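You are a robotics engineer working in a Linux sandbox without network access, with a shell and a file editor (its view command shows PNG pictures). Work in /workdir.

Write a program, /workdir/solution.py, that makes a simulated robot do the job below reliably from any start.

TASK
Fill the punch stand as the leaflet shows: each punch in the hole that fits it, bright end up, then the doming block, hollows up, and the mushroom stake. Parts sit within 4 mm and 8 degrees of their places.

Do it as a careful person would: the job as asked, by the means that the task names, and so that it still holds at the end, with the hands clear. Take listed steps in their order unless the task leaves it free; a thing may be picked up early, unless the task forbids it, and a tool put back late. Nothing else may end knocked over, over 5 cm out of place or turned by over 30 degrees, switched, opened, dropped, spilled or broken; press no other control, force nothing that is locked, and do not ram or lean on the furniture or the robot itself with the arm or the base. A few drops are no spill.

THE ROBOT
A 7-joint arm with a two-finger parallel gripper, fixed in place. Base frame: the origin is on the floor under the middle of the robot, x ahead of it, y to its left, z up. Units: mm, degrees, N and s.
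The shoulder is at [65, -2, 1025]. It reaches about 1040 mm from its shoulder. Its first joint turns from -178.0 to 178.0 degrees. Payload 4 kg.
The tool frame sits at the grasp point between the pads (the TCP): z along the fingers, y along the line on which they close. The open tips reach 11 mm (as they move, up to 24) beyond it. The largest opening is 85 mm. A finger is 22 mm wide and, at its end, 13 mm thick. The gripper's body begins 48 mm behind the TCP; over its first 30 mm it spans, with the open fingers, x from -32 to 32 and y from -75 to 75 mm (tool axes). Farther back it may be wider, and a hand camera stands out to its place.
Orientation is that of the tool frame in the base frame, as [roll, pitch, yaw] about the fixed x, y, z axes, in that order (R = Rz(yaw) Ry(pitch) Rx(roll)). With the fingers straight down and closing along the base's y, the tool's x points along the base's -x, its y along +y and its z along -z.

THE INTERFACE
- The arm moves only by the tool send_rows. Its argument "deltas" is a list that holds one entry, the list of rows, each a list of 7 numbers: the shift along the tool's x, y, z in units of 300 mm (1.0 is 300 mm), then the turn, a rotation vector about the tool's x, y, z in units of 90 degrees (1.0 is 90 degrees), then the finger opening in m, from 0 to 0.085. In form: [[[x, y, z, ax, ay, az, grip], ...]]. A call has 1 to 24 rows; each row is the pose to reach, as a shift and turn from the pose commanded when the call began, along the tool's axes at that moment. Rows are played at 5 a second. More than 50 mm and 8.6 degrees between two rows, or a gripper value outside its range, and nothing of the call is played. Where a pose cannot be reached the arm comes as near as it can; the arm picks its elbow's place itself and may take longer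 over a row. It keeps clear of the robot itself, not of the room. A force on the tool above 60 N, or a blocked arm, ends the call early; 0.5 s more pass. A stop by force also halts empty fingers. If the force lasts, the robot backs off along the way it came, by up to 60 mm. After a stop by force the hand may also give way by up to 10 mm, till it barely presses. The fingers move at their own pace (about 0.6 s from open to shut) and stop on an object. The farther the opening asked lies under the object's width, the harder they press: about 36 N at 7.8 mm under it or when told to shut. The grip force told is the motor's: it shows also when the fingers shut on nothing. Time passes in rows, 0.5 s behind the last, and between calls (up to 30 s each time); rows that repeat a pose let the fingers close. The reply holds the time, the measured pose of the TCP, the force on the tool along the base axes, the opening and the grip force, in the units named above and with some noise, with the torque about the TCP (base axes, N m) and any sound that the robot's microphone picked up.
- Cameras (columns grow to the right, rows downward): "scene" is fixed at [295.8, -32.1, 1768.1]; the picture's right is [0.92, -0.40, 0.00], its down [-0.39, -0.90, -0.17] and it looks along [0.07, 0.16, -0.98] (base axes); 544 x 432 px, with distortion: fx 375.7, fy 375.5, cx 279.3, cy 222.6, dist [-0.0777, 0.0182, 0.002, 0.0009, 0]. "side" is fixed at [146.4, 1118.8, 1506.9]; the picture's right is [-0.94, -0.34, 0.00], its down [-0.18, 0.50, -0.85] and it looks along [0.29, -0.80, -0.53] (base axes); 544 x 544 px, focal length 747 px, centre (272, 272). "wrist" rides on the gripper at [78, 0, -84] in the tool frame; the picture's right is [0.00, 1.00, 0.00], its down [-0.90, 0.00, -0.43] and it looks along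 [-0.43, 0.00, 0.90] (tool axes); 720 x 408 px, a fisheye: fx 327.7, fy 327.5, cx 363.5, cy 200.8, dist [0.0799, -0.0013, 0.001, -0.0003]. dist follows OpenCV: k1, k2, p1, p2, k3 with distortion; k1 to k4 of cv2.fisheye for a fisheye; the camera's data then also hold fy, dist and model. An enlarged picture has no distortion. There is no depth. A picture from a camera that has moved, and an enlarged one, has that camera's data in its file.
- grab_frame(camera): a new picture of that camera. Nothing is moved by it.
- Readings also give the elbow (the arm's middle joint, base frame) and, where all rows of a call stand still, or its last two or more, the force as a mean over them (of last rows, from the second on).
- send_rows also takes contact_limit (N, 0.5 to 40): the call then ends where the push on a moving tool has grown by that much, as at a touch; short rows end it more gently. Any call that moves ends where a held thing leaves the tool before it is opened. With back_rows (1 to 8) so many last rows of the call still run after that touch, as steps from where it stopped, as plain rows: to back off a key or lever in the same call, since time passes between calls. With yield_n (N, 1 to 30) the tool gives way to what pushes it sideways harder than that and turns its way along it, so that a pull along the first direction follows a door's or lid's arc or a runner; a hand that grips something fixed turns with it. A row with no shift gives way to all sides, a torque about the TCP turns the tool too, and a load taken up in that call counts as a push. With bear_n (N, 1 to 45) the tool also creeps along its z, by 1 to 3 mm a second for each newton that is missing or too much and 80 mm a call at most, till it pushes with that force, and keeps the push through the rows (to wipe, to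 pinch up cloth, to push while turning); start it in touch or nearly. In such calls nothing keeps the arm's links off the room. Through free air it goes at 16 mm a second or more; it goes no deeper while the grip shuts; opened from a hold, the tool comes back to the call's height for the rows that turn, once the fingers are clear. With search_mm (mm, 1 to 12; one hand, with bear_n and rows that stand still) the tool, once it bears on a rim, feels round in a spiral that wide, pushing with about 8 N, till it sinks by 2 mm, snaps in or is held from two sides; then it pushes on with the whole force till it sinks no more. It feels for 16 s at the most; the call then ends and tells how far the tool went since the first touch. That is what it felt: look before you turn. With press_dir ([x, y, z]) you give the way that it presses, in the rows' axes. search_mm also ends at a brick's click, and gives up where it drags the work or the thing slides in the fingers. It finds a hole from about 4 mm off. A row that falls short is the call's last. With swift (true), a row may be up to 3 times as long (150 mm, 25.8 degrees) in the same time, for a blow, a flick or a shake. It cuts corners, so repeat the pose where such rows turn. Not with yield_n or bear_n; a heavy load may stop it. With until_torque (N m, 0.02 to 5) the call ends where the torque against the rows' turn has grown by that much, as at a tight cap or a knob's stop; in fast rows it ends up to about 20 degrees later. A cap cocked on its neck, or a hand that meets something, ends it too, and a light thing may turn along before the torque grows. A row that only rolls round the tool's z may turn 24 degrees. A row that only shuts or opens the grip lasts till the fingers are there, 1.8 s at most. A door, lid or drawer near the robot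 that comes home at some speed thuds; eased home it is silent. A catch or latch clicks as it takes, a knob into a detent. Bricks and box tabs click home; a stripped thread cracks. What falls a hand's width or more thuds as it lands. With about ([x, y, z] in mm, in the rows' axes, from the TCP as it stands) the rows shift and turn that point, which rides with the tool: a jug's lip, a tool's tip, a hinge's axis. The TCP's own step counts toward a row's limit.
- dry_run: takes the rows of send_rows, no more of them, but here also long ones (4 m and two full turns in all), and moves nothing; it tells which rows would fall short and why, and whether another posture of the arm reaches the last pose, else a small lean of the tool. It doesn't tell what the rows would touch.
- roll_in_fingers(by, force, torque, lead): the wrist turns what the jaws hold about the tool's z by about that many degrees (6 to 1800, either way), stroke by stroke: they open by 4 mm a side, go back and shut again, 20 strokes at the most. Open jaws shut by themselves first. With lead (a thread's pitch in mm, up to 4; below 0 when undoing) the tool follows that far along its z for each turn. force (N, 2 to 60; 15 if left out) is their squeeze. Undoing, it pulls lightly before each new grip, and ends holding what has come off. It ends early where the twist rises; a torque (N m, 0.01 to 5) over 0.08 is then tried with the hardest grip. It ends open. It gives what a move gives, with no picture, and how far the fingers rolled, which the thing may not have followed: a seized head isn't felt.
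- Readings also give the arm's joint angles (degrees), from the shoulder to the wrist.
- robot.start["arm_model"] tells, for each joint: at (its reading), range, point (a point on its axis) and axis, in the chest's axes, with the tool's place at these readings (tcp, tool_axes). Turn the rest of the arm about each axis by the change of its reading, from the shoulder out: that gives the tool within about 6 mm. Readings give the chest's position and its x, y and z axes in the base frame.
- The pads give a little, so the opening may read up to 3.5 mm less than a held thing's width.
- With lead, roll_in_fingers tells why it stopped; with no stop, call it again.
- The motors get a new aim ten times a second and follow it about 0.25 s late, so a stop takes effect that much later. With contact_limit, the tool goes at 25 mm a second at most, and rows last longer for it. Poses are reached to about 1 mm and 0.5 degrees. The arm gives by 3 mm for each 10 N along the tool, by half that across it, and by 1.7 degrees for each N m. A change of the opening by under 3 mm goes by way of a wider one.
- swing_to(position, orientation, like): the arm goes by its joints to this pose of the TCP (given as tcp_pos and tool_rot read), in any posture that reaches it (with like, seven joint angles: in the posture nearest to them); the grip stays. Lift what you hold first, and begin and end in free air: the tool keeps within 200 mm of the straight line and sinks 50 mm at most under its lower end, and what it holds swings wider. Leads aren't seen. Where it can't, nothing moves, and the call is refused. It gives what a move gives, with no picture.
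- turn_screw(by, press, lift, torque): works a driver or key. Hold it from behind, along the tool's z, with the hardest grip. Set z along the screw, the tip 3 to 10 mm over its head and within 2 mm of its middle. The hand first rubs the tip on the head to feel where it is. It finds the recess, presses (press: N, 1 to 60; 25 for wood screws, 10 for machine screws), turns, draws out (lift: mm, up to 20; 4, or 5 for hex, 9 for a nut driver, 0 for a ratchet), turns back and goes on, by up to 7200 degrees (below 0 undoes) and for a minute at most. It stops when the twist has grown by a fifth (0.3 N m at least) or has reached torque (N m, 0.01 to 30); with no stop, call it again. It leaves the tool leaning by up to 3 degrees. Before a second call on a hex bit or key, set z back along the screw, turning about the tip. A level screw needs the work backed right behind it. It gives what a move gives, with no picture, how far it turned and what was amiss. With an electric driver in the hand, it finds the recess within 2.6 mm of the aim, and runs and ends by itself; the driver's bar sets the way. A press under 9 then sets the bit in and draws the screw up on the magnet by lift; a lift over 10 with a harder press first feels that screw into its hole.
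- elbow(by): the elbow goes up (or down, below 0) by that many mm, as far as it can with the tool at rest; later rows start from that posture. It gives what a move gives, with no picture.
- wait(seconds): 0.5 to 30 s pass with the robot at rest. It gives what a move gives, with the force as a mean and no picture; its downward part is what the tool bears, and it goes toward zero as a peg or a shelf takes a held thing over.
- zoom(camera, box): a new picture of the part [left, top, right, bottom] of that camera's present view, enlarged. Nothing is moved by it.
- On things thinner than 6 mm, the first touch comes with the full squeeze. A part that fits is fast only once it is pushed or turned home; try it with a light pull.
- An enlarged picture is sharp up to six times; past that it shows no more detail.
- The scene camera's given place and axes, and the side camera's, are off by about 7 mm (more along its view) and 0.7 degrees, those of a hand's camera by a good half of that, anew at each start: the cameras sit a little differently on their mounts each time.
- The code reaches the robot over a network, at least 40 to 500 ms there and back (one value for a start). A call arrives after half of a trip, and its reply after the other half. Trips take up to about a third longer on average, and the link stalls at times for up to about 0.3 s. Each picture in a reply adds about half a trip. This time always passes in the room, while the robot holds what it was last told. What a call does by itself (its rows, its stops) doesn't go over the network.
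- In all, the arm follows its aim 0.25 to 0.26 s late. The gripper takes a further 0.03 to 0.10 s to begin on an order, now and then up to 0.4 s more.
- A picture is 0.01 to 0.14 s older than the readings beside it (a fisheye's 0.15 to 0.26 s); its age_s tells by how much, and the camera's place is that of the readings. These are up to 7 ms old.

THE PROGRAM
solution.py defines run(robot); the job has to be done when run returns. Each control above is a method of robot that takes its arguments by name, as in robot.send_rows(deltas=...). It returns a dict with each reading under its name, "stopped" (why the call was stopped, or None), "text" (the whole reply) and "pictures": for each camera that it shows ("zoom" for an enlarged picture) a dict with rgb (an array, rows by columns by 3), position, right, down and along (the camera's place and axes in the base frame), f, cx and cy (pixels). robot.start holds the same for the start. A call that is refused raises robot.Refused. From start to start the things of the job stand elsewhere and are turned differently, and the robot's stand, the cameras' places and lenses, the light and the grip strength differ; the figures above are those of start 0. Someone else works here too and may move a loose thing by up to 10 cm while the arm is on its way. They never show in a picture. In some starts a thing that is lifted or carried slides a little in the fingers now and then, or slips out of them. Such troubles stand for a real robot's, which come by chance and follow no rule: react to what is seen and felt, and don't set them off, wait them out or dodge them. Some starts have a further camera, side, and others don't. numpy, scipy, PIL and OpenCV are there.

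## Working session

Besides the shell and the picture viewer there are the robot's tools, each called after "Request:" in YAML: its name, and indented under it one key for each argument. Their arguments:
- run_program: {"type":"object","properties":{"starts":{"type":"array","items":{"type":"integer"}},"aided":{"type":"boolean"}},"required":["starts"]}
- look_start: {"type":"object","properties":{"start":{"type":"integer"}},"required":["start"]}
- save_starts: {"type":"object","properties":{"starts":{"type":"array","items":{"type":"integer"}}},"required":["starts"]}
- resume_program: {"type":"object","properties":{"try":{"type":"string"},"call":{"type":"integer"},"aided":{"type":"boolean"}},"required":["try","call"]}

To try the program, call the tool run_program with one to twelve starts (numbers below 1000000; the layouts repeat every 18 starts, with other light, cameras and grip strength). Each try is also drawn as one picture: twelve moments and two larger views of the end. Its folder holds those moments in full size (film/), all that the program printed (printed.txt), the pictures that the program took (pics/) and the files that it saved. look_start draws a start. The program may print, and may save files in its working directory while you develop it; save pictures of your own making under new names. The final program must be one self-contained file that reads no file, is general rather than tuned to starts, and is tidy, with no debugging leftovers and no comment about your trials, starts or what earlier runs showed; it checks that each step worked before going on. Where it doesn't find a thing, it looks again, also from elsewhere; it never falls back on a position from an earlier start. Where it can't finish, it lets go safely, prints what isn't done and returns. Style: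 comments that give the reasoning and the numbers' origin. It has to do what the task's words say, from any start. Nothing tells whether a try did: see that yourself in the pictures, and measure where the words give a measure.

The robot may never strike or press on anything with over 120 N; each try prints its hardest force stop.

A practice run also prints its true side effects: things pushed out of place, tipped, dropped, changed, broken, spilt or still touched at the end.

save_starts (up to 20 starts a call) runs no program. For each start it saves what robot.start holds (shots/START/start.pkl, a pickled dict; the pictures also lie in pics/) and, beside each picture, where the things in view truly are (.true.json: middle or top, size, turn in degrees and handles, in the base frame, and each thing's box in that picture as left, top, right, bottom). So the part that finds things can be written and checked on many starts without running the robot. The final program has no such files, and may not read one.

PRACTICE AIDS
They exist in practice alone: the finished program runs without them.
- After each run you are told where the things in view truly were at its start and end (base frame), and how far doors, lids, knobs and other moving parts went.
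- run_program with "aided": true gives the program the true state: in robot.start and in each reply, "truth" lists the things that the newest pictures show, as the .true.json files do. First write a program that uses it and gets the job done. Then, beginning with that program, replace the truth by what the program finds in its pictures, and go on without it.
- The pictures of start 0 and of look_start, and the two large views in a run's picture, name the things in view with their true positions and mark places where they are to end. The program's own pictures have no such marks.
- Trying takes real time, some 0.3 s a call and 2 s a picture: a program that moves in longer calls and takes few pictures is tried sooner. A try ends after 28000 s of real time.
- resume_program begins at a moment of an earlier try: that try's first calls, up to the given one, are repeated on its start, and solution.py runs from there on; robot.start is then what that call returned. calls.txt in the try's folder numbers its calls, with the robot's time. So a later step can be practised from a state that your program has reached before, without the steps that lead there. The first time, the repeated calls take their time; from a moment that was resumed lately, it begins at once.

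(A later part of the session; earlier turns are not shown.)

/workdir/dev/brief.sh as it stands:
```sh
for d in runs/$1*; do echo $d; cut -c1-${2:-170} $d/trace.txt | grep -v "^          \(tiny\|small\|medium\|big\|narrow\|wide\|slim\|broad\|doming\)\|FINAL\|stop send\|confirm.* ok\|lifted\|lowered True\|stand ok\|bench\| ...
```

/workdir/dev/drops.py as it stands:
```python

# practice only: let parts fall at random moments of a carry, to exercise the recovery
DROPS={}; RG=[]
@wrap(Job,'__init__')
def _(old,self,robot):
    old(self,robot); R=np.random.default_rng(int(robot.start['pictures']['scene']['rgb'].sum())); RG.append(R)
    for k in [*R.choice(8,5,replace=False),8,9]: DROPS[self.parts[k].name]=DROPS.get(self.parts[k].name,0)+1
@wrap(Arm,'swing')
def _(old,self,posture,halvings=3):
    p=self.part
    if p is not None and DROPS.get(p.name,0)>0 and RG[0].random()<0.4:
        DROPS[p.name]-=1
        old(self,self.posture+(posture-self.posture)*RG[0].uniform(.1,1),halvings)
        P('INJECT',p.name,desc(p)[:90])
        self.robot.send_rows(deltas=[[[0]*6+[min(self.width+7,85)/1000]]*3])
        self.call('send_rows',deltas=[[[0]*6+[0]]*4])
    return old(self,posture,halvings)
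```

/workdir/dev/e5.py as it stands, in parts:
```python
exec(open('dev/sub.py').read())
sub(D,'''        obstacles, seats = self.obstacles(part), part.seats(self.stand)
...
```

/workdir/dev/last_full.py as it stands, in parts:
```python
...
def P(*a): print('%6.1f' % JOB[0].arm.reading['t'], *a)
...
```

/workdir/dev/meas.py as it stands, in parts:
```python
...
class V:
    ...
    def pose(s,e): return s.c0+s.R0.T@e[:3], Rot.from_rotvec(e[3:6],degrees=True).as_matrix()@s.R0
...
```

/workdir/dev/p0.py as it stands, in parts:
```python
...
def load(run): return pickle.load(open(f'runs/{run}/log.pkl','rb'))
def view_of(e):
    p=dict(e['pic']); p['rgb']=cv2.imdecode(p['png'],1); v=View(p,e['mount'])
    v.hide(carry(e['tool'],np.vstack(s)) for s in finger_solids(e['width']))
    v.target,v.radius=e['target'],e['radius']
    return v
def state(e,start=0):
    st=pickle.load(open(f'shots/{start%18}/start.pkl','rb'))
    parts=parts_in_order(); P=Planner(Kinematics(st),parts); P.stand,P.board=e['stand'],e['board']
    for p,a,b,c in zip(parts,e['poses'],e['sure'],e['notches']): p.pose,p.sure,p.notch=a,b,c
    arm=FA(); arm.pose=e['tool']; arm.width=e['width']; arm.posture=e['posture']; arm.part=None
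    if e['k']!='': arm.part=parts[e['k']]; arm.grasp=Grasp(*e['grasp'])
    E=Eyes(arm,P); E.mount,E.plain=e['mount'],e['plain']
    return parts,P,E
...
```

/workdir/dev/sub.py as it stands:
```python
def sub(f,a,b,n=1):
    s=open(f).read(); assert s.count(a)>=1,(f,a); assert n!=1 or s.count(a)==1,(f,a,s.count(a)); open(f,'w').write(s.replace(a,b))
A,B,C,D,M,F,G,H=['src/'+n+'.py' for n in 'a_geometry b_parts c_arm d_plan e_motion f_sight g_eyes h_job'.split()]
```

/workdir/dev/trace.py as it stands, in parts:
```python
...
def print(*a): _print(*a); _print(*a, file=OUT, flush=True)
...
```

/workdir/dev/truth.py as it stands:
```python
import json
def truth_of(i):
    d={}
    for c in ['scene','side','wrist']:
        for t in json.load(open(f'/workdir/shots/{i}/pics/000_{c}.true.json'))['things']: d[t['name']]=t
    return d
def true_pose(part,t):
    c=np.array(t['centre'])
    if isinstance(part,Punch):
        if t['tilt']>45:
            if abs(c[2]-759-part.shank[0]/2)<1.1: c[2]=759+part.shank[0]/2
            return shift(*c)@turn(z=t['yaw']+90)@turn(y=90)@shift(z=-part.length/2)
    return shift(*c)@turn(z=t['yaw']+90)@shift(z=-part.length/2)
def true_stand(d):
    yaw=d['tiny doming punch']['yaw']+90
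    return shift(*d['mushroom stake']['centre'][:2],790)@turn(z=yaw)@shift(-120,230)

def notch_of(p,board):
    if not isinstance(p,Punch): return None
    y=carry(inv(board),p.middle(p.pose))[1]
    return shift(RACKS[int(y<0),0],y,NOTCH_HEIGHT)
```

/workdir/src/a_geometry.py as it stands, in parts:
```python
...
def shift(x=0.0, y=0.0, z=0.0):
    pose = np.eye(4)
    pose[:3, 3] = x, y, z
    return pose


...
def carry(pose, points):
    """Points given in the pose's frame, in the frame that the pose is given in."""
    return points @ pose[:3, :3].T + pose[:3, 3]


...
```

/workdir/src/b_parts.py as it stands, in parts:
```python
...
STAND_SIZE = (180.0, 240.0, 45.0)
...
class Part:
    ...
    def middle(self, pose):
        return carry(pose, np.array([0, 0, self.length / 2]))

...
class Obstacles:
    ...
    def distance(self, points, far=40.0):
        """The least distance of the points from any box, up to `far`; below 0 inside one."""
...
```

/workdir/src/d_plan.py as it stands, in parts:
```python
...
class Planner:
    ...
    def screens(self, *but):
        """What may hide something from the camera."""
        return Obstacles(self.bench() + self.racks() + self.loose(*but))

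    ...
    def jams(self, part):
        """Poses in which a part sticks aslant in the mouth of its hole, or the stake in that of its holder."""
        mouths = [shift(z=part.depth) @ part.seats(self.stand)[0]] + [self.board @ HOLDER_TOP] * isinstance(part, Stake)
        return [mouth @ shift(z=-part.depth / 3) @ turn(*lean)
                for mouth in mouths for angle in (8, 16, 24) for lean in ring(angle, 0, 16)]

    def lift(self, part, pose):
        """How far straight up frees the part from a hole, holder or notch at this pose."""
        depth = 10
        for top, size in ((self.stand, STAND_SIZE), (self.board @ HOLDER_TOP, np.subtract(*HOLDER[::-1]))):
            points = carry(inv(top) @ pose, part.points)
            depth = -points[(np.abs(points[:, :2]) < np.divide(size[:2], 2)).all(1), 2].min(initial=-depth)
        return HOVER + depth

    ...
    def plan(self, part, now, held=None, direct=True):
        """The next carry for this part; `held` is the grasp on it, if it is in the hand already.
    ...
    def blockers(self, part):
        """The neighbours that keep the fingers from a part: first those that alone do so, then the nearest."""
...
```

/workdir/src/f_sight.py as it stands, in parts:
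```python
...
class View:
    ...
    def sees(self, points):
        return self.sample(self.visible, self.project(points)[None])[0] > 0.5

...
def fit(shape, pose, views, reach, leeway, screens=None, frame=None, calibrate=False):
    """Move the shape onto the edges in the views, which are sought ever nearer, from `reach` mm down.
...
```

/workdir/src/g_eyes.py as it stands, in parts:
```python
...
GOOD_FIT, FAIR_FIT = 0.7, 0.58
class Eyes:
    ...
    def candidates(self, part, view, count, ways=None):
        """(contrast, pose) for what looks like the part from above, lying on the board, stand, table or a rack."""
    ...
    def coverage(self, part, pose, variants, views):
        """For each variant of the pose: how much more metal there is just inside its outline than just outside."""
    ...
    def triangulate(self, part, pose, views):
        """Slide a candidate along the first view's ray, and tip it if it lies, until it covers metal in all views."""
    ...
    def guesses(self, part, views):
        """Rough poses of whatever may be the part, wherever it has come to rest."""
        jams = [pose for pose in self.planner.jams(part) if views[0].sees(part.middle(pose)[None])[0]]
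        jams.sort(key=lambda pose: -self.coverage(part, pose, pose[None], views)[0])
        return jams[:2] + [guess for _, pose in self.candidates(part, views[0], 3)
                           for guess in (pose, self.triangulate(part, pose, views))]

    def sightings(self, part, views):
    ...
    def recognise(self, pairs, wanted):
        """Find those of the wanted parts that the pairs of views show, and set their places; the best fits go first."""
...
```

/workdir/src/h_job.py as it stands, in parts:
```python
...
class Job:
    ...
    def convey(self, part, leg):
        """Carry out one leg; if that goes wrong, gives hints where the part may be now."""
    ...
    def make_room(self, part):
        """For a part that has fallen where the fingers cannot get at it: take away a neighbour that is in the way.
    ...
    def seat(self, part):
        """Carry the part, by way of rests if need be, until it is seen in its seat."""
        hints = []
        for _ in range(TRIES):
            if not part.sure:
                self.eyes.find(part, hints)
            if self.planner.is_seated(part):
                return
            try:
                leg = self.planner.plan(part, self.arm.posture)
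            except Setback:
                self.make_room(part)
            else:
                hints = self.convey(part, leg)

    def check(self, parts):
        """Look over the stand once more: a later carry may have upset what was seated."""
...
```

```bash
cd /workdir && python3 - <<'EOF'
exec(open('dev/sub.py').read())
sub(G,'''        jams.sort(key=lambda pose: -self.coverage(part, pose, pose[None], views)[0])
        return jams[:2] + [guess for _, pose in self.candidates(part, views[0], 3)
                           for guess in (pose, self.triangulate(part, pose, views))]
''','''        found = sorted(jams, key=lambda pose: -self.coverage(part, pose, pose[None], views)[0])[:2]
        # If it falls upright beside its hole, it may stay standing there.
        spots = self.planner.stand @ [shift(x, y) for x in range(-86, 90, 4) for y in range(-118, 120, 4)]
        spots = spots[views[0].sees(spots[:, :3, 3])]
        if len(spots):
            found.append(spots[self.coverage(part, spots[len(spots) // 2], spots, views).argmax()])
        return found + [guess for _, pose in self.candidates(part, views[0], 3)
                        for guess in (pose, self.triangulate(part, pose, views))]
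''')
sub(H,'''            try:
                leg = self.planner.plan(part, self.arm.posture)
            except Setback:
                self.make_room(part)
            else:
                hints = self.convey(part, leg)
''','''            leg = None
            with suppress(Setback):
                leg = self.planner.plan(part, self.arm.posture)
            # Each failure makes a grasp dearer; if one is still the best after three, there is no other.
            if leg is None or part.failures[leg.grasp.family] >= 3:
                part.failures.clear()
                self.make_room(part)
            else:
                hints = self.convey(part, leg)
''')
EOF
cat > /tmp/t.py <<'EOF'
exec(open('dev/p0.py').read())
L=load('028_start16')
for n in (25,29,31,33,35):
    e=L[n]; parts,P,E=state(e,16); p=parts[2]; vs=[view_of(e),view_of(L[n+1])]
    t=time.time(); r=E.recognise([vs],[p]); print(n,r and (p.sure,p.middle(p.pose),p.pose[2,2]),time.time()-t)
    if r and p.sure:
        try: leg=P.plan(p,e['posture']); print(leg.grasp.family,leg.seated,leg.grasp.cost,P.lift(p,p.pose))
        except Setback as x: print(x,[o.name for o in P.blockers(p)])
EOF
export OMP_NUM_THREADS=1 OPENBLAS_NUM_THREADS=1; python3 /tmp/t.py; cat dev/l7.py; cat dev/l9.py
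```

```text
25 (True, array([571. ,  59.5, 834.9]), np.float64(0.9997012968054295)) 2.156068801879883
(0, 55, False, False) True 1.8219252369901469 24.0
29 [] 1.7331161499023438
31 (True, array([571.2,  60.4, 835.9]), np.float64(0.9999796904587597)) 2.0275278091430664
(0, 55, False, False) True 2.8613330592046755 24.0
33 (np.False_, array([570.8,  59.2, 833.3]), np.float64(0.9996425224040776)) 2.6336793899536133
35 [] 2.3987624645233154
# regression of recognition from scratch on logged pairs: variant old/new
exec(open('dev/p0.py').read())
variant=sys.argv[1]
src=open('src/g_eyes.py').read()
if variant!='old':
    src=src.replace("heights[spans > spans.max() * 2 / 3].max()","heights[spans > spans.max() * 2 / 3].mean()")
exec(src)
runs='010_start46 010_start50 011_start57 011_start62 012_start57 012_start71 012_start58 016_start251103 020_start828319 022_start828319 023_start13 023_start3'.split()
for run in runs:
    L=load(run); n=0; seen=set()
    while n<len(L)-1:
        e=L[n]
        if e['tag'] in('inspect','survey','<listcomp>') and L[n+1]['tag']==e['tag'] and 'target' in e and e['stand'] is not None and np.allclose(e['target'],L[n+1].get('target',0)) and e['truth']:
            T={t['name']:t for t in e['truth']}; vs=None
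            for k in range(10):
                parts,P,E=state(e,0); p=parts[k]; t=T.get(p.name)
                if not t: continue
                c=np.array(t['centre']); key=(k,*np.round(c/3),*np.round(e['target'][:2]/40))
                if key in seen or norm(c[:2]-p.middle(p.seats(P.stand)[0])[:2])<4: continue
                vs=vs or [view_of(e),view_of(L[n+1])]
                if not all(v.sees(c[None])[0] for v in vs): continue
                if e['tag']!='inspect' and (hash((n,k,len(run)))%3): continue
                seen.add(key); p.pose=None; P.leaflet=P.board@shift(900)
                ms=sorted(E.sightings(p,vs),key=lambda m:-m.score); ok=[m for m in ms if norm(p.middle(m.pose)-c)<3.5]
                print(run,n,p.name[:8].replace(' ','_'),'%.0f'%norm(c[:2]-e['target'][:2]),'MISS 0' if not ok else ('ok' if ok[0] is ms[0] else 'second')+' %.0f'%ok[0].score,flush=True)
            n+=1
        n+=1
# false finds: parts that are out of view, sought in logged pairs
exec(open('dev/p0.py').read())
N=0
for run in '023_start3 020_start828319 011_start57 012_start71'.split():
    L=load(run); n=0; T={t['name']:t for e in L for t in e['truth'] or [] if t['name']=='leaflet'}
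    while n<len(L)-1:
        e=L[n]; T.update({t['name']:t for t in e['truth'] or []})
        if e['tag']=='inspect' and L[n+1]['tag']=='inspect' and np.allclose(e['target'],L[n+1]['target']):
            vs=[view_of(e),view_of(L[n+1])]
            for k in ((n//2*3)%10,(n//2*3+5)%10):
                parts,P,E=state(e,0); p=parts[k]
                if p.name not in T: continue
                c=np.array(T[p.name]['centre'])
                if norm(c[:2]-e['target'][:2])<260: continue
                p.pose=None; p.sure=False; N+=1
                if 'leaflet' in T and n%4<2: t=T['leaflet']; P.leaflet=shift(*t['centre'])@turn(z=t['yaw']+90)@shift(-93,0,-133)
                if E.recognise([vs],[p]): print('FALSE',run,n,p.name,p.sure,carry(inv(P.board),p.middle(p.pose)),flush=True)
            n+=1
        n+=1
    print(run,N,flush=True)
```

```bash
cd /workdir && export OMP_NUM_THREADS=1 OPENBLAS_NUM_THREADS=1; cat > dev/l11.py <<'EOF'
# false finds on views of the stand: parts that are elsewhere
exec(open('dev/p0.py').read())
N=0
for run in sys.argv[1:]:
    L=load(run); n=0; T={}; last=-99
    while n<len(L)-1:
        e=L[n]; T.update({t['name']:t for t in e['truth'] or []})
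        if e['tag']=='inspect' and L[n+1]['tag']=='inspect' and np.allclose(e['target'],L[n+1]['target']):
            if norm(e['target'][:2]-e['stand'][:2,3])<190 and n>last+8:
                last=n; vs=[view_of(e),view_of(L[n+1])]; spots=e['stand']@[shift(x, y) for x in range(-86, 90, 4) for y in range(-118, 120, 4)]
                spots=spots[vs[0].sees(spots[:,:3,3])]
                for k in range(10 if len(spots) else 0):
                    parts,P,E=state(e,0); p=parts[k]
                    if p.name not in T: continue
                    c=np.array(T[p.name]['centre']); N+=1
                    g=spots[E.coverage(p,spots[len(spots)//2],spots,vs).argmax()]; sc=P.screens(p)
                    for reach in (4,8):
                        m=fit(p,g,vs,reach,(5,5,5,6,6,9),sc)
                        if m.quality>GOOD_FIT and m.score>35 and sc.distance(p.middle(m.pose)[None])>0 and norm(p.middle(m.pose)-c)>5:
                            print('FALSE',run,n,p.name,round(m.score),round(m.support),carry(inv(P.stand),p.middle(m.pose)),'true',carry(inv(P.stand),c),flush=True)
            n+=1
        n+=1
    print(run,N,flush=True)
EOF
(python3 dev/l11.py 028_start16 028_start8 028_start12 > /tmp/a.txt &); python3 dev/l11.py 028_start0 028_start13 028_start15 023_start3 > /tmp/b.txt; sleep 20; cat /tmp/a.txt /tmp/b.txt
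```

```text
FALSE 028_start16 95 small doming punch 36 18 [46.   9.8 69.9] true [46.9 32.6 19.1]
028_start16 100
FALSE 028_start8 57 big doming punch 41 37 [ 49.5 -85.9  46.4] true [ 46.8 -85.1  23.9]
FALSE 028_start8 102 broad planisher 63 29 [  0.3 -75.1  43.6] true [ -0.2 -75.1  19.9]
FALSE 028_start8 102 broad planisher 64 29 [  0.2 -75.2  43.6] true [ -0.2 -75.1  19.9]
FALSE 028_start8 132 broad planisher 78 51 [ -0.2 -75.2  43.8] true [ -0.2 -75.1  19.9]
FALSE 028_start8 132 broad planisher 77 49 [ -0.2 -75.2  43.8] true [ -0.2 -75.1  19.9]
FALSE 028_start8 142 broad planisher 75 47 [ -0.4 -75.2  43.6] true [ -0.2 -75.1  19.9]
FALSE 028_start8 142 broad planisher 74 46 [ -0.4 -75.2  43.6] true [ -0.2 -75.1  19.9]
FALSE 028_start8 152 broad planisher 64 30 [ -0.7 -75.1  43.1] true [ -1.2 -75.1  19.9]
FALSE 028_start8 152 broad planisher 64 30 [ -0.7 -75.1  43.1] true [ -1.2 -75.1  19.9]
028_start8 240
FALSE 028_start12 104 broad planisher 53 39 [  1.  -71.8  38.6] true [  1.3 -74.4  19.6]
FALSE 028_start12 104 broad planisher 51 39 [  0.9 -72.7  36. ] true [  1.3 -74.4  19.6]
028_start12 310
FALSE 028_start0 39 tiny doming punch 38 32 [47.3 84.7 43.5] true [46.9 85.1 16.5]
FALSE 028_start0 39 tiny doming punch 37 32 [47.3 84.7 43.1] true [46.9 85.1 16.5]
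FALSE 028_start0 89 tiny doming punch 36 31 [47.2 84.7 43.1] true [46.9 85.1 16.5]
028_start0 130
028_start13 180
028_start15 260
023_start3 290
```

```bash
cd /workdir && python3 - <<'EOF'
exec(open('dev/sub.py').read())
sub(G,'''        # If it falls upright beside its hole, it may stay standing there.
        spots = self.planner.stand @ [shift(x, y) for x in range(-86, 90, 4) for y in range(-118, 120, 4)]
        spots = spots[views[0].sees(spots[:, :3, 3])]
''','''        spots = self.planner.stances(part)
        spots = spots[views[0].sees(spots[:, :3, 3])]
''')
sub(D,'''    def lift(self, part, pose):
''','''    def stances(self, part):
        """Poses in which a part that has fallen upright stays standing on the stand, clear of its hole."""
        places = product(*(np.arange(2 - size / 2, size / 2, 4) for size in STAND_SIZE[:2]))
        return self.stand @ [shift(*place) for place in places if norm(np.subtract(place, part.hole[:2])) > 15]

    def lift(self, part, pose):
''')
s=open('dev/l11.py').read()
s=s.replace("g=spots[E.cov","spots=P.stances(p); spots=spots[vs[0].sees(spots[:,:3,3])]; g=spots[E.cov")
open('dev/l11.py','w').write(s)
EOF
export OMP_NUM_THREADS=1 OPENBLAS_NUM_THREADS=1
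(python3 dev/l11.py 028_start16 028_start8 028_start12 > /tmp/a.txt &); python3 dev/l11.py 028_start0 028_start13 028_start15 023_start3 > /tmp/b.txt; python3 /tmp/t.py; sleep 10; cat /tmp/a.txt /tmp/b.txt; cat src/*.py > /tmp/s.py; python3 -m pyflakes /tmp/s.py 2>&1 | head; awk 'length>120' /tmp/s.py
```

```text
25 (True, array([571. ,  59.4, 834.9]), np.float64(0.999686624697089)) 2.181635618209839
(0, 55, False, False) True 1.8219252369901469 24.0
29 [] 1.8339877128601074
31 [] 2.053950548171997
33 (np.False_, array([570.8,  59.2, 833.5]), np.float64(0.9996802658530124)) 2.8921501636505127
35 [] 2.3600664138793945
028_start16 100
028_start8 240
028_start12 310
028_start0 130
028_start13 180
028_start15 260
023_start3 290
python3.13: No module named pyflakes
```

```bash
cd /workdir && rm -rf bak/src_f && cp -r src bak/src_f && cat src/*.py dev/trace.py dev/drops.py > solution.py && python3 -c "import ast;ast.parse(open('solution.py').read())"
```

```text
(no output)
```

Request:
run_program:
  starts: [0,8,12,13,16,9]
  aided: true

```text
start 0: the program ran to its end; ended at 1672 s after 765 calls; force stops 0; side effects: ps die was dropped, not set down; ps stake was dropped, not set down; ps slim planisher was dropped, not set down; picture: runs/032_start0/film.png
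truly, at the start (base frame, mm): medium doming punch middle [457.0, 427.0, 767.0], turned -90.0 degrees; narrow liner middle [445.0, 381.0, 763.0], turned 90.0 degrees; broad planisher middle [452.0, 333.0, 763.0], turned -90.0 degrees; tiny doming punch middle [453.0, 284.0, 764.0], turned -90.0 degrees; wide liner middle [452.0, -81.0, 765.0], turned -90.0 degrees; big doming punch middle [439.0, -131.0, 769.0], turned 90.0 degrees; slim planisher middle [450.0, -177.0, 762.0], turned -90.0 degrees; small doming punch middle [439.0, -226.0, 765.0], turned 90.0 degrees; doming block middle [653.0, 399.0, 758.0], turned -82.0 degrees; mushroom stake middle [597.0, -128.0, 791.0], turned -90.0 degrees
truly, at the end (base frame, mm): medium doming punch middle [524.0, 77.0, 810.0], turned 2.0 degrees; narrow liner middle [478.0, 193.0, 806.0], turned -90.0 degrees; broad planisher middle [477.0, 26.0, 809.0], turned -90.0 degrees; tiny doming punch middle [524.0, 187.0, 806.0], turned -138.0 degrees; wide liner middle [477.0, 141.0, 809.0], turned -90.0 degrees; big doming punch middle [523.0, 17.0, 813.0], turned -41.0 degrees; slim planisher middle [477.0, 88.0, 806.0], turned 90.0 degrees; small doming punch middle [524.0, 134.0, 808.0], turned -23.0 degrees; doming block middle [427.0, 155.0, 793.0], turned -90.0 degrees; mushroom stake middle [428.0, 47.0, 806.0], turned 86.0 degrees; punch stand middle [477.0, 102.0, 767.0], turned -90.0 degrees; green work board middle [502.0, 102.0, 749.0], turned -90.0 degrees; leaflet middle [822.0, 90.0, 863.0], turned -90.0 degrees
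tiny doming punch: it slipped out of the fingers
small doming punch: it slipped out of the fingers
narrow liner: it slipped out of the fingers
wide liner: it slipped out of the fingers
slim planisher: it slipped out of the fingers
slim planisher: it slipped out of the fingers
doming block: it slipped out of the fingers
mushroom stake: it slipped out of the fingers
The stand is filled.

start 8: the program ran to its end; ended at 1290 s after 686 calls; force stops 0; side effects: none; picture: runs/032_start8/film.png
truly, at the start (base frame, mm): medium doming punch middle [607.0, 427.0, 767.0], turned -90.0 degrees; narrow liner middle [595.0, 381.0, 763.0], turned 90.0 degrees; broad planisher middle [602.0, 333.0, 763.0], turned -90.0 degrees; tiny doming punch middle [603.0, 284.0, 764.0], turned -90.0 degrees; wide liner middle [602.0, -81.0, 765.0], turned -90.0 degrees; big doming punch middle [589.0, -131.0, 769.0], turned 90.0 degrees; slim planisher middle [600.0, -177.0, 762.0], turned -90.0 degrees; small doming punch middle [589.0, -226.0, 765.0], turned 90.0 degrees; doming block middle [758.0, 372.0, 758.0], turned 9.0 degrees; mushroom stake middle [747.0, -128.0, 791.0], turned -90.0 degrees; punch stand middle [627.0, 102.0, 767.0], turned -90.0 degrees; green work board middle [652.0, 102.0, 749.0], turned -90.0 degrees
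truly, at the end (base frame, mm): medium doming punch middle [673.0, 77.0, 810.0], turned -44.0 degrees; narrow liner middle [628.0, 192.0, 806.0], turned -90.0 degrees; broad planisher middle [628.0, 27.0, 809.0], turned -90.0 degrees; tiny doming punch middle [674.0, 187.0, 806.0], turned -8.0 degrees; wide liner middle [627.0, 142.0, 809.0], turned -89.0 degrees; big doming punch middle [675.0, 17.0, 813.0], turned -41.0 degrees; slim planisher middle [628.0, 88.0, 806.0], turned -90.0 degrees; small doming punch middle [674.0, 134.0, 808.0], turned -41.0 degrees; doming block middle [577.0, 155.0, 793.0], turned -90.0 degrees; mushroom stake middle [578.0, 47.0, 806.0], turned -90.0 degrees; punch stand middle [627.0, 102.0, 767.0], turned -90.0 degrees; green work board middle [652.0, 102.0, 749.0], turned -90.0 degrees; leaflet middle [961.0, 33.0, 863.0], turned -93.0 degrees
tiny doming punch: it slipped out of the fingers
medium doming punch: it slipped out of the fingers
narrow liner: it slipped out of the fingers
slim planisher: it slipped out of the fingers
broad planisher: it slipped out of the fingers
doming block: it slipped out of the fingers
doming block: it does not seem to lie as it did
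mushroom stake: it slipped out of the fingers
The stand is filled.

start 12: the program ran to its end; ended at 1676 s after 809 calls; force stops 0; side effects: none; picture: runs/032_start12/film.png
truly, at the start (base frame, mm): medium doming punch middle [557.0, 428.0, 767.0], turned -90.0 degrees; narrow liner middle [544.0, 381.0, 763.0], turned 90.0 degrees; broad planisher middle [552.0, 333.0, 763.0], turned -90.0 degrees; tiny doming punch middle [553.0, 284.0, 764.0], turned -90.0 degrees; wide liner middle [552.0, -81.0, 765.0], turned -90.0 degrees; big doming punch middle [539.0, -131.0, 769.0], turned 90.0 degrees; slim planisher middle [550.0, -177.0, 762.0], turned -90.0 degrees; small doming punch middle [539.0, -226.0, 765.0], turned 90.0 degrees; doming block middle [658.0, 341.0, 758.0], turned -20.0 degrees; mushroom stake middle [697.0, -128.0, 791.0], turned -90.0 degrees; punch stand middle [577.0, 102.0, 767.0], turned -90.0 degrees; green work board middle [602.0, 102.0, 749.0], turned -90.0 degrees
truly, at the end (base frame, mm): medium doming punch middle [624.0, 77.0, 810.0], turned 2.0 degrees; narrow liner middle [577.0, 192.0, 806.0], turned -90.0 degrees; broad planisher middle [577.0, 27.0, 809.0], turned -90.0 degrees; tiny doming punch middle [623.0, 187.0, 806.0], turned 130.0 degrees; wide liner middle [578.0, 142.0, 809.0], turned -90.0 degrees; big doming punch middle [624.0, 17.0, 813.0], turned -41.0 degrees; slim planisher middle [577.0, 87.0, 806.0], turned -90.0 degrees; small doming punch middle [623.0, 134.0, 808.0], turned -42.0 degrees; doming block middle [527.0, 154.0, 793.0], turned -90.0 degrees; mushroom stake middle [528.0, 47.0, 806.0], turned -91.0 degrees; punch stand middle [577.0, 102.0, 767.0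], turned -90.0 degrees; green work board middle [602.0, 102.0, 749.0], turned -90.0 degrees; leaflet middle [900.0, 91.0, 863.0], turned -90.0 degrees
tiny doming punch: it slipped out of the fingers
big doming punch: it slipped out of the fingers
narrow liner: it slipped out of the fingers
wide liner: it slipped out of the fingers
slim planisher: it slipped out of the fingers
mushroom stake: it slipped out of the fingers
The stand is filled.

start 13: the program ran to its end; ended at 1614 s after 740 calls; force stops 0; side effects: none; picture: runs/032_start13/film.png
truly, at the start (base frame, mm): medium doming punch middle [407.0, 528.0, 767.0], turned -90.0 degrees; narrow liner middle [394.0, 481.0, 763.0], turned 90.0 degrees; broad planisher middle [402.0, 433.0, 763.0], turned -90.0 degrees; tiny doming punch middle [403.0, 384.0, 764.0], turned -90.0 degrees; wide liner middle [402.0, 19.0, 765.0], turned -90.0 degrees; big doming punch middle [389.0, -31.0, 769.0], turned 90.0 degrees; slim planisher middle [400.0, -77.0, 762.0], turned -90.0 degrees; small doming punch middle [389.0, -126.0, 765.0], turned 90.0 degrees; doming block middle [459.0, 599.0, 743.0], turned 5.0 degrees; mushroom stake middle [547.0, -28.0, 791.0], turned -90.0 degrees; punch stand middle [427.0, 202.0, 767.0], turned -90.0 degrees; green work board middle [452.0, 202.0, 749.0], turned -90.0 degrees
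truly, at the end (base frame, mm): medium doming punch middle [474.0, 177.0, 810.0], turned 4.0 degrees; narrow liner middle [428.0, 292.0, 806.0], turned -90.0 degrees; broad planisher middle [427.0, 128.0, 809.0], turned -90.0 degrees; tiny doming punch middle [474.0, 287.0, 806.0], turned -118.0 degrees; wide liner middle [427.0, 242.0, 809.0], turned -90.0 degrees; big doming punch middle [474.0, 117.0, 813.0], turned -22.0 degrees; slim planisher middle [428.0, 188.0, 806.0], turned -90.0 degrees; small doming punch middle [474.0, 234.0, 808.0], turned 41.0 degrees; doming block middle [378.0, 255.0, 793.0], turned -90.0 degrees; mushroom stake middle [378.0, 147.0, 806.0], turned -90.0 degrees; punch stand middle [427.0, 202.0, 767.0], turned -90.0 degrees; green work board middle [452.0, 202.0, 749.0], turned -90.0 degrees; leaflet middle [760.0, 212.0, 863.0], turned -88.0 degrees
small doming punch: it slipped out of the fingers
narrow liner: it slipped out of the fingers
wide liner: it slipped out of the fingers
slim planisher: it slipped out of the fingers
broad planisher: it slipped out of the fingers
doming block: it slipped out of the fingers
The stand is filled.

start 16: the program ran to its end; ended at 1375 s after 645 calls; force stops 0; side effects: none; picture: runs/032_start16/film.png
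truly, at the start (base frame, mm): medium doming punch middle [507.0, 378.0, 767.0], turned -90.0 degrees; narrow liner middle [494.0, 331.0, 763.0], turned 90.0 degrees; broad planisher middle [502.0, 283.0, 763.0], turned -90.0 degrees; tiny doming punch middle [503.0, 234.0, 764.0], turned -90.0 degrees; wide liner middle [502.0, -131.0, 765.0], turned -90.0 degrees; big doming punch middle [489.0, -181.0, 769.0], turned 90.0 degrees; slim planisher middle [500.0, -227.0, 762.0], turned -90.0 degrees; small doming punch middle [489.0, -276.0, 765.0], turned 90.0 degrees; doming block middle [720.0, 343.0, 758.0], turned -94.0 degrees; mushroom stake middle [647.0, -178.0, 791.0], turned -90.0 degrees; punch stand middle [527.0, 52.0, 767.0], turned -90.0 degrees; green work board middle [552.0, 52.0, 749.0], turned -90.0 degrees; leaflet middle [870.0, 15.0, 863.0], turned -93.0 degrees
truly, at the end (base frame, mm): medium doming punch middle [574.0, 27.0, 810.0], turned 23.0 degrees; narrow liner middle [528.0, 143.0, 806.0], turned -90.0 degrees; broad planisher middle [528.0, -23.0, 809.0], turned -90.0 degrees; tiny doming punch middle [574.0, 137.0, 806.0], turned -139.0 degrees; wide liner middle [528.0, 92.0, 809.0], turned -90.0 degrees; big doming punch middle [574.0, -32.0, 813.0], turned -41.0 degrees; slim planisher middle [528.0, 37.0, 806.0], turned -90.0 degrees; small doming punch middle [574.0, 84.0, 808.0], turned -18.0 degrees; doming block middle [478.0, 104.0, 793.0], turned -90.0 degrees; mushroom stake middle [478.0, -3.0, 806.0], turned -178.0 degrees; punch stand middle [527.0, 52.0, 767.0], turned -90.0 degrees; green work board middle [552.0, 52.0, 749.0], turned -90.0 degrees; leaflet middle [870.0, 15.0, 863.0], turned -93.0 degrees
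small doming punch: it slipped out of the fingers
medium doming punch: it slipped out of the fingers
wide liner: it slipped out of the fingers
slim planisher: it slipped out of the fingers
doming block: it slipped out of the fingers
mushroom stake: it slipped out of the fingers
The stand is filled.

start 9: the program ran to its end; ended at 2941 s after 1349 calls; force stops 0; side effects: ps die was dropped, not set down; ps slim planisher was dropped, not set down; ps big doming was dropped, not set down; picture: runs/032_start9/film.png
truly, at the start (base frame, mm): medium doming punch middle [457.0, 378.0, 767.0], turned -90.0 degrees; narrow liner middle [444.0, 331.0, 763.0], turned 90.0 degrees; broad planisher middle [452.0, 283.0, 763.0], turned -90.0 degrees; tiny doming punch middle [453.0, 234.0, 764.0], turned -90.0 degrees; wide liner middle [452.0, -131.0, 765.0], turned -90.0 degrees; big doming punch middle [439.0, -181.0, 769.0], turned 90.0 degrees; slim planisher middle [450.0, -227.0, 762.0], turned -90.0 degrees; small doming punch middle [439.0, -276.0, 765.0], turned 90.0 degrees; doming block middle [598.0, 318.0, 758.0], turned 83.0 degrees; mushroom stake middle [597.0, -178.0, 791.0], turned -90.0 degrees; blue name plate middle [467.0, 555.0, 766.0], turned -90.0 degrees; punch stand middle [477.0, 52.0, 767.0], turned -90.0 degrees; red name plate middle [515.0, 555.0, 766.0], turned -90.0 degrees; plate block middle [515.0, 555.0, 740.0], turned -90.0 degrees; green work board middle [502.0, 52.0, 749.0], turned -90.0 degrees; yellow name plate middle [563.0, 555.0, 766.0], turned -90.0 degrees
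truly, at the end (base frame, mm): medium doming punch middle [525.0, 27.0, 810.0], turned -21.0 degrees; narrow liner middle [478.0, 142.0, 806.0], turned 90.0 degrees; broad planisher middle [478.0, -22.0, 809.0], turned -90.0 degrees; tiny doming punch middle [524.0, 137.0, 806.0], turned -138.0 degrees; wide liner middle [477.0, 92.0, 809.0], turned 90.0 degrees; big doming punch middle [524.0, -33.0, 813.0], turned -133.0 degrees; slim planisher middle [478.0, 38.0, 806.0], turned -90.0 degrees; small doming punch middle [524.0, 84.0, 808.0], turned -43.0 degrees; doming block middle [428.0, 104.0, 793.0], turned -90.0 degrees; mushroom stake middle [428.0, -3.0, 806.0], turned -91.0 degrees; punch stand middle [477.0, 52.0, 767.0], turned -90.0 degrees; green work board middle [502.0, 52.0, 749.0], turned -90.0 degrees; leaflet middle [814.0, 85.0, 863.0], turned -93.0 degrees
medium doming punch: it slipped out of the fingers
big doming punch: it slipped out of the fingers
big doming punch: it slipped out of the fingers
narrow liner: it slipped out of the fingers
narrow liner: it slipped out of the fingers
wide liner: it does not seem to lie as it did
slim planisher: it does not seem to lie as it did
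slim planisher: it slipped out of the fingers
broad planisher: it slipped out of the fingers
broad planisher: it cannot be found
broad planisher: the fingers did not get hold of it
broad planisher: it slipped out of the fingers
doming block: it slipped out of the fingers
doming block: it slipped out of the fingers
mushroom stake: it slipped out of the fingers
The stand is filled.
```

```bash
cd /workdir && cp bak/final_c.py solution.py; for d in runs/032*; do echo $d $(grep -c INJECT $d/trace.txt) $(grep -c DRAG $d/trace.txt) $(tail -1 $d/printed.txt); done
```

```text
runs/032_start0 7 1 The stand is filled.
runs/032_start12 6 1 The stand is filled.
runs/032_start13 6 1 The stand is filled.
runs/032_start16 6 0 The stand is filled.
runs/032_start8 7 0 The stand is filled.
runs/032_start9 7 9 The stand is filled.
```

```bash
cd /workdir && bash dev/brief.sh 032_start9 175 | sed -n '1,140p'
```

```text
runs/032_start9
          mushroom sta [(121, 0.91, 106), (121, 0.91, 106)] at [ 597.8 -177.5  790.2] board [  94.9 -230.2   45.6] axis [-0. -0.  1.] sure True err [ 0.8  0.5 -0.8] tilt 0 yaw
 152.3 PLAN tiny doming punch seat (0, 72, False, False) tip [12.6 34.5] cost 0.4 short 6.0 [ 31.  47.  11.  80. -15.  71. -15.] [  60.   62.   13.   92.   55.   75. -151.] 1 
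 198.1 PLAN small doming punch seat (0, 64, False, False) tip [11.2 31.9] cost 0.5 short 8.0 [-41.  30.  14. 124. 108. -29. 118.] [-32.  51.  -6. 123.  92. -59.  -8.] 1 s
 253.2 PLAN medium doming punch seat (0, 72, False, False) tip [ 9.6 34.5] cost 0.6 short 6.0 [ 37.  56.   2.  59. -12.  80. -32.] [-40.  62.  -9.  95. -56.  77. 155.] 1 s
 285.2 INJECT medium doming punch at [479.1 252.2 894.5] board [-22.5 199.9 150.1] axis [0.9 0.5 0.2] sure False err [  22.1
 288.3   ! Slip send_rows it slipped out of the fingers since 285.2 [478.6, 242.3, 904.3] [  7.  47.  -7.  77. -28.  81.  35.] [] 
medium doming punch: it slipped out of the fingers
 315.8 PLAN medium doming punch REST (0, 90, False, 30) tip [ 2. 41.] cost 4.0 short 0.0 [ 43.  37.   8.  92.  -7.  52. -37.] [ 48.  45.   7.  84.  -6.  51. -39.] 2 s
 360.1 PLAN medium doming punch seat (0, 68, False, False) tip [11.9 36.2] cost 0.3 short 4.0 [ 36.  60.   2.  52. -14.  87. -32.] [-38.  58.  -8.  97. -56.  75. 153.] 1 s
 408.5 PLAN big doming punch seat (0, 72, False, False) tip [ 9.6 40.5] cost 0.2 short 0.0 [-15.  25.  25. 128. 123. -25.  88.] [-43.  57.   2. 109. 107. -77. -14.] 0 s
 440.2 INJECT big doming punch at [ 470.8 -122.6  866.6] board [ -32.  -174.9  122.1] axis [-0.8  0.6  0.1] sure False er
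 443.4   ! Slip send_rows it slipped out of the fingers since 440.2 [467.9, -130.6, 878.3] [-30.  26.  15. 123. 113. -45.  56.] [] 
big doming punch: it slipped out of the fingers
 486.3 DRAG at [507.  -81.8 755.3] board [   4.3 -134.2   10.8] axis [-1. -0.  0.] sure True err [ 1.   0.2 -1.7] tilt 88 yaw 2.0 by [48.   1.9 -0. ]
 502.1  dragged [ 49.3   2.1 -12.3] F [0.6, 0.7, -0.4]
 523.2 DRAG at [519.5 -81.1 756.1] board [  16.9 -133.5   11.6] axis [-1. -0.  0.] sure True err [ 0.5 -0.1  0.1] tilt 88 yaw 82.0 by [33.  1. -0.]
 545.9  dragged [31.8  0.7 -6.2] F [-2.9, -0.4, 8.9]
 567.3 DRAG at [527.1 -80.7 756.1] board [  24.5 -133.2   11.6] axis [-1. -0.  0.] sure True err [0.1 0.3 0.1] tilt 88 yaw 82.0 by [33.   0.8 -0. ]
 588.0  dragged [32.1  1.1 -5.5] F [-4.0, -0.7, 8.3]
 609.6 PLAN big doming punch REST (0, 90, False, -10, 'spare') tip [6. 1.] cost 5.4 short 0.0 [ 10.  48.  33.  81. 153. -61.  31.] [ -2.  40.  32. 102. 151. -45.  49.] 2 s
 642.9   ! Slip send_rows it slipped out of the fingers since 640.5 [485.2, -180.6, 828.7] [ -1.  39.  34. 102. 152. -48.  48.] [] 
big doming punch: it slipped out of the fingers
 662.2 DRAG at [ 487.4 -156.5  756.1] board [ -15.4 -208.8   11.6] axis [-0.1  1.   0. ] sure True err [ 0.4  0.5 -0.9] tilt 88 yaw -172.0 by [  9.5 -77.4  -0. ]
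 686.8  dragged [  9.7 -77.8 -25.8] F [-0.5, 0.8, 2.6]
 712.6 DRAG at [ 489.1 -171.3  756.8] board [ -13.8 -223.6   12.3] axis [-0.2  1.   0. ] sure True err [ 0.1 -0.3  0.8] tilt 88 yaw -170.0 by [  7.6 -47.4  -0. ]
 734.8  dragged [  8.5 -46.9 -14.8] F [-0.6, 0.6, 0.8]
 758.8 DRAG at [ 491.1 -174.2  755.1] board [ -11.8 -226.5   10.6] axis [-0.2  1.   0. ] sure True err [ 1.1 -0.2 -0.9] tilt 88 yaw -169.0 by [  5.4 -32.6  -0. ]
 779.8  dragged [  5.9 -32.   -8.5] F [-0.3, -0.2, -0.7]
 799.3 DRAG at [ 490.5 -168.9  755.9] board [ -12.4 -221.2   11.4] axis [-0.2  1.   0. ] sure True err [ 0.5  0.1 -0.1] tilt 88 yaw -169.0 by [  8.4 -47.3  -0. ]
 820.8  dragged [  8.  -47.7 -14. ] F [0.2, 0.3, 1.7]
 825.4 PLAN narrow liner seat (0, 28, True, False) tip [-3.7 29.2] cost 3.1 short 6.0 [ 74.  56.  -8. 129. -75. -70.  -9.] [  14.   24.  -18.  132.  -88.  -21. -117.] 0 s
 857.9   ! Slip send_rows it slipped out of the fingers since 855.6 [436.2, 330.5, 800.7] [ 70.  56.  -3. 127. -67. -66.  -8.] [] 
narrow liner: it slipped out of the fingers
 880.0 PLAN narrow liner seat (0, 28, True, False) tip [-1.7 31.2] cost 2.2 short 4.0 [ 68.  58. -18. 126. -79. -77.   1.] [  11.   25.  -22.  132.  -90.  -23. -115.] 0 s
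 910.4 INJECT narrow liner at [452.2 296.4 841.7] board [-49.3 244.2  97.3] axis [-0.9  0.3  0.2] sure False err [  7
 913.5   ! Slip send_rows it slipped out of the fingers since 910.4 [442.0, 292.9, 855.6] [ 54.  44. -19. 128. -77. -67. -20.] [] 
narrow liner: it slipped out of the fingers
 933.5 PLAN narrow liner REST (0, 120, False, -4, 'spare') tip [-1.5  5.5] cost 5.2 short 0.0 [ 25.  70.  -5.  31.  -9. 106. 161.] [ 29.  69.  -4.  39. -12.  98. 149.] 6 s
1011.5 PLAN narrow liner seat (0, 26, True, False) tip [ 3.1 34.8] cost 0.9 short 8.0 [ 84.  57.   2. 123. -82. -62.  -1.] [ 19.  48.   9.  75. -12.  84.  -7.] 0 s
1065.2 PLAN wide liner REST (0, 90, False, 30) tip [16. 41.] cost 0.0 short 0.0 [-13.  30.   8. 111.  -6.  39.  25.] [ 42.  44.  -1.  89.   1.  47. 137.] 9 s
1083.1   confirm #65 NO 0.26 -29 [-0.4 -0.1 -0.7] [ 1.4 -0.1  0. ] err [-80.9  -1.5  13.5] tilt 90 yaw -56.0
wide liner: it does not seem to lie as it did
1100.7 PLAN wide liner REST (0, 90, False, 32) tip [ 2. 43.] cost 1.0 short 0.0 [  -8.   35.    6.  101.    2.   39. -136.] [ 41.  43.  -1.  88.   1.  49. 137.] 9 s
1202.3 PLAN wide liner seat (0, 31, False, False) tip [ 0.6 35.7] cost 0.1 short 0.0 [ 74.  52.  -8. 123.  98.  65.   7.] [ -29.   48.  -76.  137.  101.   60. -114.] 0 s
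1257.1 PLAN slim planisher REST (0, 90, False, 30) tip [13. 41.] cost 0.0 short 0.0 [-29.  34.   2. 103.  -2.  43.  32.] [ 42.  44.  -1.  89.   1.  47. 137.] 16 s
1288.4   confirm #76 NO 0.14 -52 [ 0.3 -1.4  0.7] [1.1 0.1 0. ] err [-7.4 -1.8 -2.3] tilt 96 yaw -103.0
slim planisher: it does not seem to lie as it did
1305.5 PLAN slim planisher REST (0, 90, False, 22) tip [ 0. 33.] cost 3.6 short 0.0 [-28.  37.   5.  94.  -5.  56.  22.] [ 41.  44.  -1.  87.   1.  49. 138.] 18 s
1348.0 INJECT slim planisher at [ 460.4 -225.   882.1] board [ -42.6 -277.3  137.5] axis [ 1.  -0.2  0. ] sure False er
1351.2   ! Slip send_rows it slipped out of the fingers since 1348.0 [451.8, -224.3, 906.1] [-28.  28.   5.  97.  -6.  56.  23.] [] 
slim planisher: it slipped out of the fingers
1369.1 PLAN slim planisher REST (0, 64, False, False) tip [-0.8 29.9] cost 2.9 short 0.0 [-34.  63.   1.  51.  -6. 100.  23.] [ 49.  39.  -8. 108.  59.  30.  74.] 14 s
1440.9 PLAN slim planisher seat (0, 26, False, False) tip [-3.9 40.8] cost 2.9 short 0.0 [ 82.  57.  -4. 123.  96.  67.   1.] [-44.  49. -82. 134.  93.  56. -95.] 0 s
1492.2 PLAN broad planisher REST (0, 90, False, 30) tip [13. 41.] cost 0.0 short 0.0 [ 30.  41. -15.  91.  17.  54. -53.] [ 34.  45. -14.  89.  14.  48. 127.] 6 s
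1523.7 INJECT broad planisher at [446.  325.8 790.9] board [-55.4 273.6  46.4] axis [-0.2  1.  -0. ] sure False err [-6.
1526.8   ! Slip send_rows it slipped out of the fingers since 1523.7 [446.8, 322.7, 801.9] [ 32.  45. -14.  90.  16.  49.  48.] [] 
broad planisher: it slipped out of the fingers
broad planisher: it cannot be found
2236.6 DRAG at [451.7 326.1 751. ] board [-49.7 273.8   6.6] axis [ 0.  1. -0.] sure True err [ 0.7  0.1 -5. ] tilt 90 yaw 0.0 by [ 0.6 78.   0. ]
2261.0  dragged [ 1.2 77.2 -6.1] F [-0.7, -4.2, 9.1]
2276.9 PLAN broad planisher REST (0, 90, False, 46, 'spare') tip [ 0. 57.] cost 4.6 short 0.0 [ 38.  53. -10.  65.   3.  69.  44.] [ 38.  42.  -9.  91.   8.  47. 130.] 12 s
broad planisher: the fingers did not get hold of it
2330.7 PLAN broad planisher REST (0, 90, False, 55, 'spare') tip [ 2. 66.] cost 4.2 short 0.0 [47. 47. -1. 76.  1. 57. 43.] [ 43.  41.  -2.  93.   2.  46. 135.] 13 s
2364.9   ! Slip swing_to it slipped out of the fingers since 2364.0 [442.1, 425.2, 813.2] [46. 48. -3. 78.  2. 54. 42.] [46. 48. -3. 78.  2. 54. 42.] [441.7091881681759, 424.6
broad planisher: it slipped out of the fingers
2380.2 PLAN broad planisher REST (0, 90, False, 55, 'spare') tip [ 2. 66.] cost 4.2 short 0.0 [43. 49. -6. 71.  3. 62. 43.] [ 42.  41.  -3.  93.   3.  46. 134.] 12 s
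2444.3 PLAN broad planisher seat (0, 24, True, False) tip [-0.  28.5] cost 1.8 short 4.0 [ 87.  59.   5. 122. -84. -62.  -2.] [ 41.  31.  63. 135. -86.  32. -90.] 0 s
2504.7   posture off [ 25.  -1.  31. 119. -21.  43.  50.] [ 10.  -1.  17. 119. -22.  43.  50.]
2513.8 DRAG at [ 492.4 -174.4  757. ] board [ -10.5 -226.8   12.5] axis [-0.2  1.   0. ] sure True err [0.4 0.6 0. ] tilt 88 yaw -168.0 by [  5.9 -32.5  -0. ]
2544.7  dragged [  7.  -30.1  -6.7] F [-0.4, 2.9, 7.3]
2569.0 PLAN big doming punch REST (0, 90, False, -10, 'spare') tip [8. 1.] cost 4.7 short 0.0 [-31.  41.  -1.  89.  -1.  51. 131.] [-40.  39.  -0. 104. -19.  51.  54.] 1 s
2603.6 REPLAN big doming punch REST (0, 90, False, -10, 'spare') tip [8.6 4.1] cost 4.7 short 0.0 [-40.  38.   0. 103. -19.  55.  54.] [-47.  36.  -0. 116. -39.  40.  77.] 0 s
2628.0 PLAN big doming punch seat (0, 72, False, False) tip [12.6 38.5] cost 0.1 short 2.0 [-14.  44.  10.  85.  -0.  68.  22.] [-42.  63.  -5.  88. -53.  85. 152.] 0 s
2687.1 PLAN doming block seat (180, 0, True) tip [0. 7.] cost 0.0 short 4.0 [ 23.  56. -16.  59.  14.  68. 135.] [ 19.  28.   4. 116.  -3.  36. -12.] 0 s
2714.8 INJECT doming block at [547.6 252.6 875.9] board [ 46.  200.1 131.5] axis [-0. -0.  1.] sure False err [-50.4 
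2718.1   ! Slip send_rows it slipped out of the fingers since 2714.8 [546.9, 253.1, 892.1] [ 22.  40. -10.  80.   8.  60.  90.] [] 
doming block: it slipped out of the fingers
2741.0 PLAN doming block seat (180, 0, True) tip [0. 7.] cost 0.0 short 4.0 [ 33.  45.   9.  81.  -7.  55. 102.] [ 24.  28.  11. 116.  -9.  36.  -7.] 0 s
2775.6   ! Slip swing_to it slipped out of the fingers since 2773.3 [549.1, 253.8, 891.7] [30. 37.  4. 84. -3. 54. 99.] [31. 37.  5. 84. -4. 54. 99.] [548.9520671804504, 253.5
doming block: it slipped out of the fingers
2789.5 PLAN doming block seat (0, 0, False) tip [0. 7.] cost 0.0 short 4.0 [ 32.  44.   9.  82.  -7.  54. 102.] [ 24.  28.  11. 116.  -8.  36.  -7.] 0 s
2832.4 PLAN mushroom stake seat (180, 0, False) tip [ 0. 54.] cost 0.0 short 0.0 [-16.  42.   5.  75.  -4.  62.  22.] [  3.  21.   5. 116.  -2.  43.   3.] 0 s
2855.6 INJECT mushroom stake at [448.3 -16.8 907.5] board [-54.1 -69.1 163. ] axis [-0.1  0.   1. ] sure False err [-14
2859.0   ! Slip send_rows it slipped out of the fingers since 2855.6 [446.5, -17.0, 941.4] [ -1.  14.   3. 112.  -1.  49.   4.] [] 
mushroom stake: it slipped out of the fingers
          mushroom sta [(143, 0.9, 116), (143, 0.9, 116)] at [457.  -17.3 831.7] board [-45.4 -69.5  87.2] axis [0. 0. 1.] sure True err [ 0.  -0.3 -0.3] tilt 0 yaw -91.0
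2878.0 PLAN mushroom stake seat (270, 0, False) tip [ 0. 54.] cost 0.0 short 0.0 [  7.  20.  13. 106.  -5.  54.   7.] [  9.  21.  12. 116.  -6.  44.   7.] 0 s
          mushroom sta [(122, 0.92, 104), (122, 0.92, 104)] at [428.4  -3.6 805.6] board [-74.  -55.7  61.1] axis [-0.  0.  1.] sure True err [ 0.4 -0.6 -0.4] tilt 0 yaw -91.0
The stand is filled.
2937.7 end, cpu 506
```

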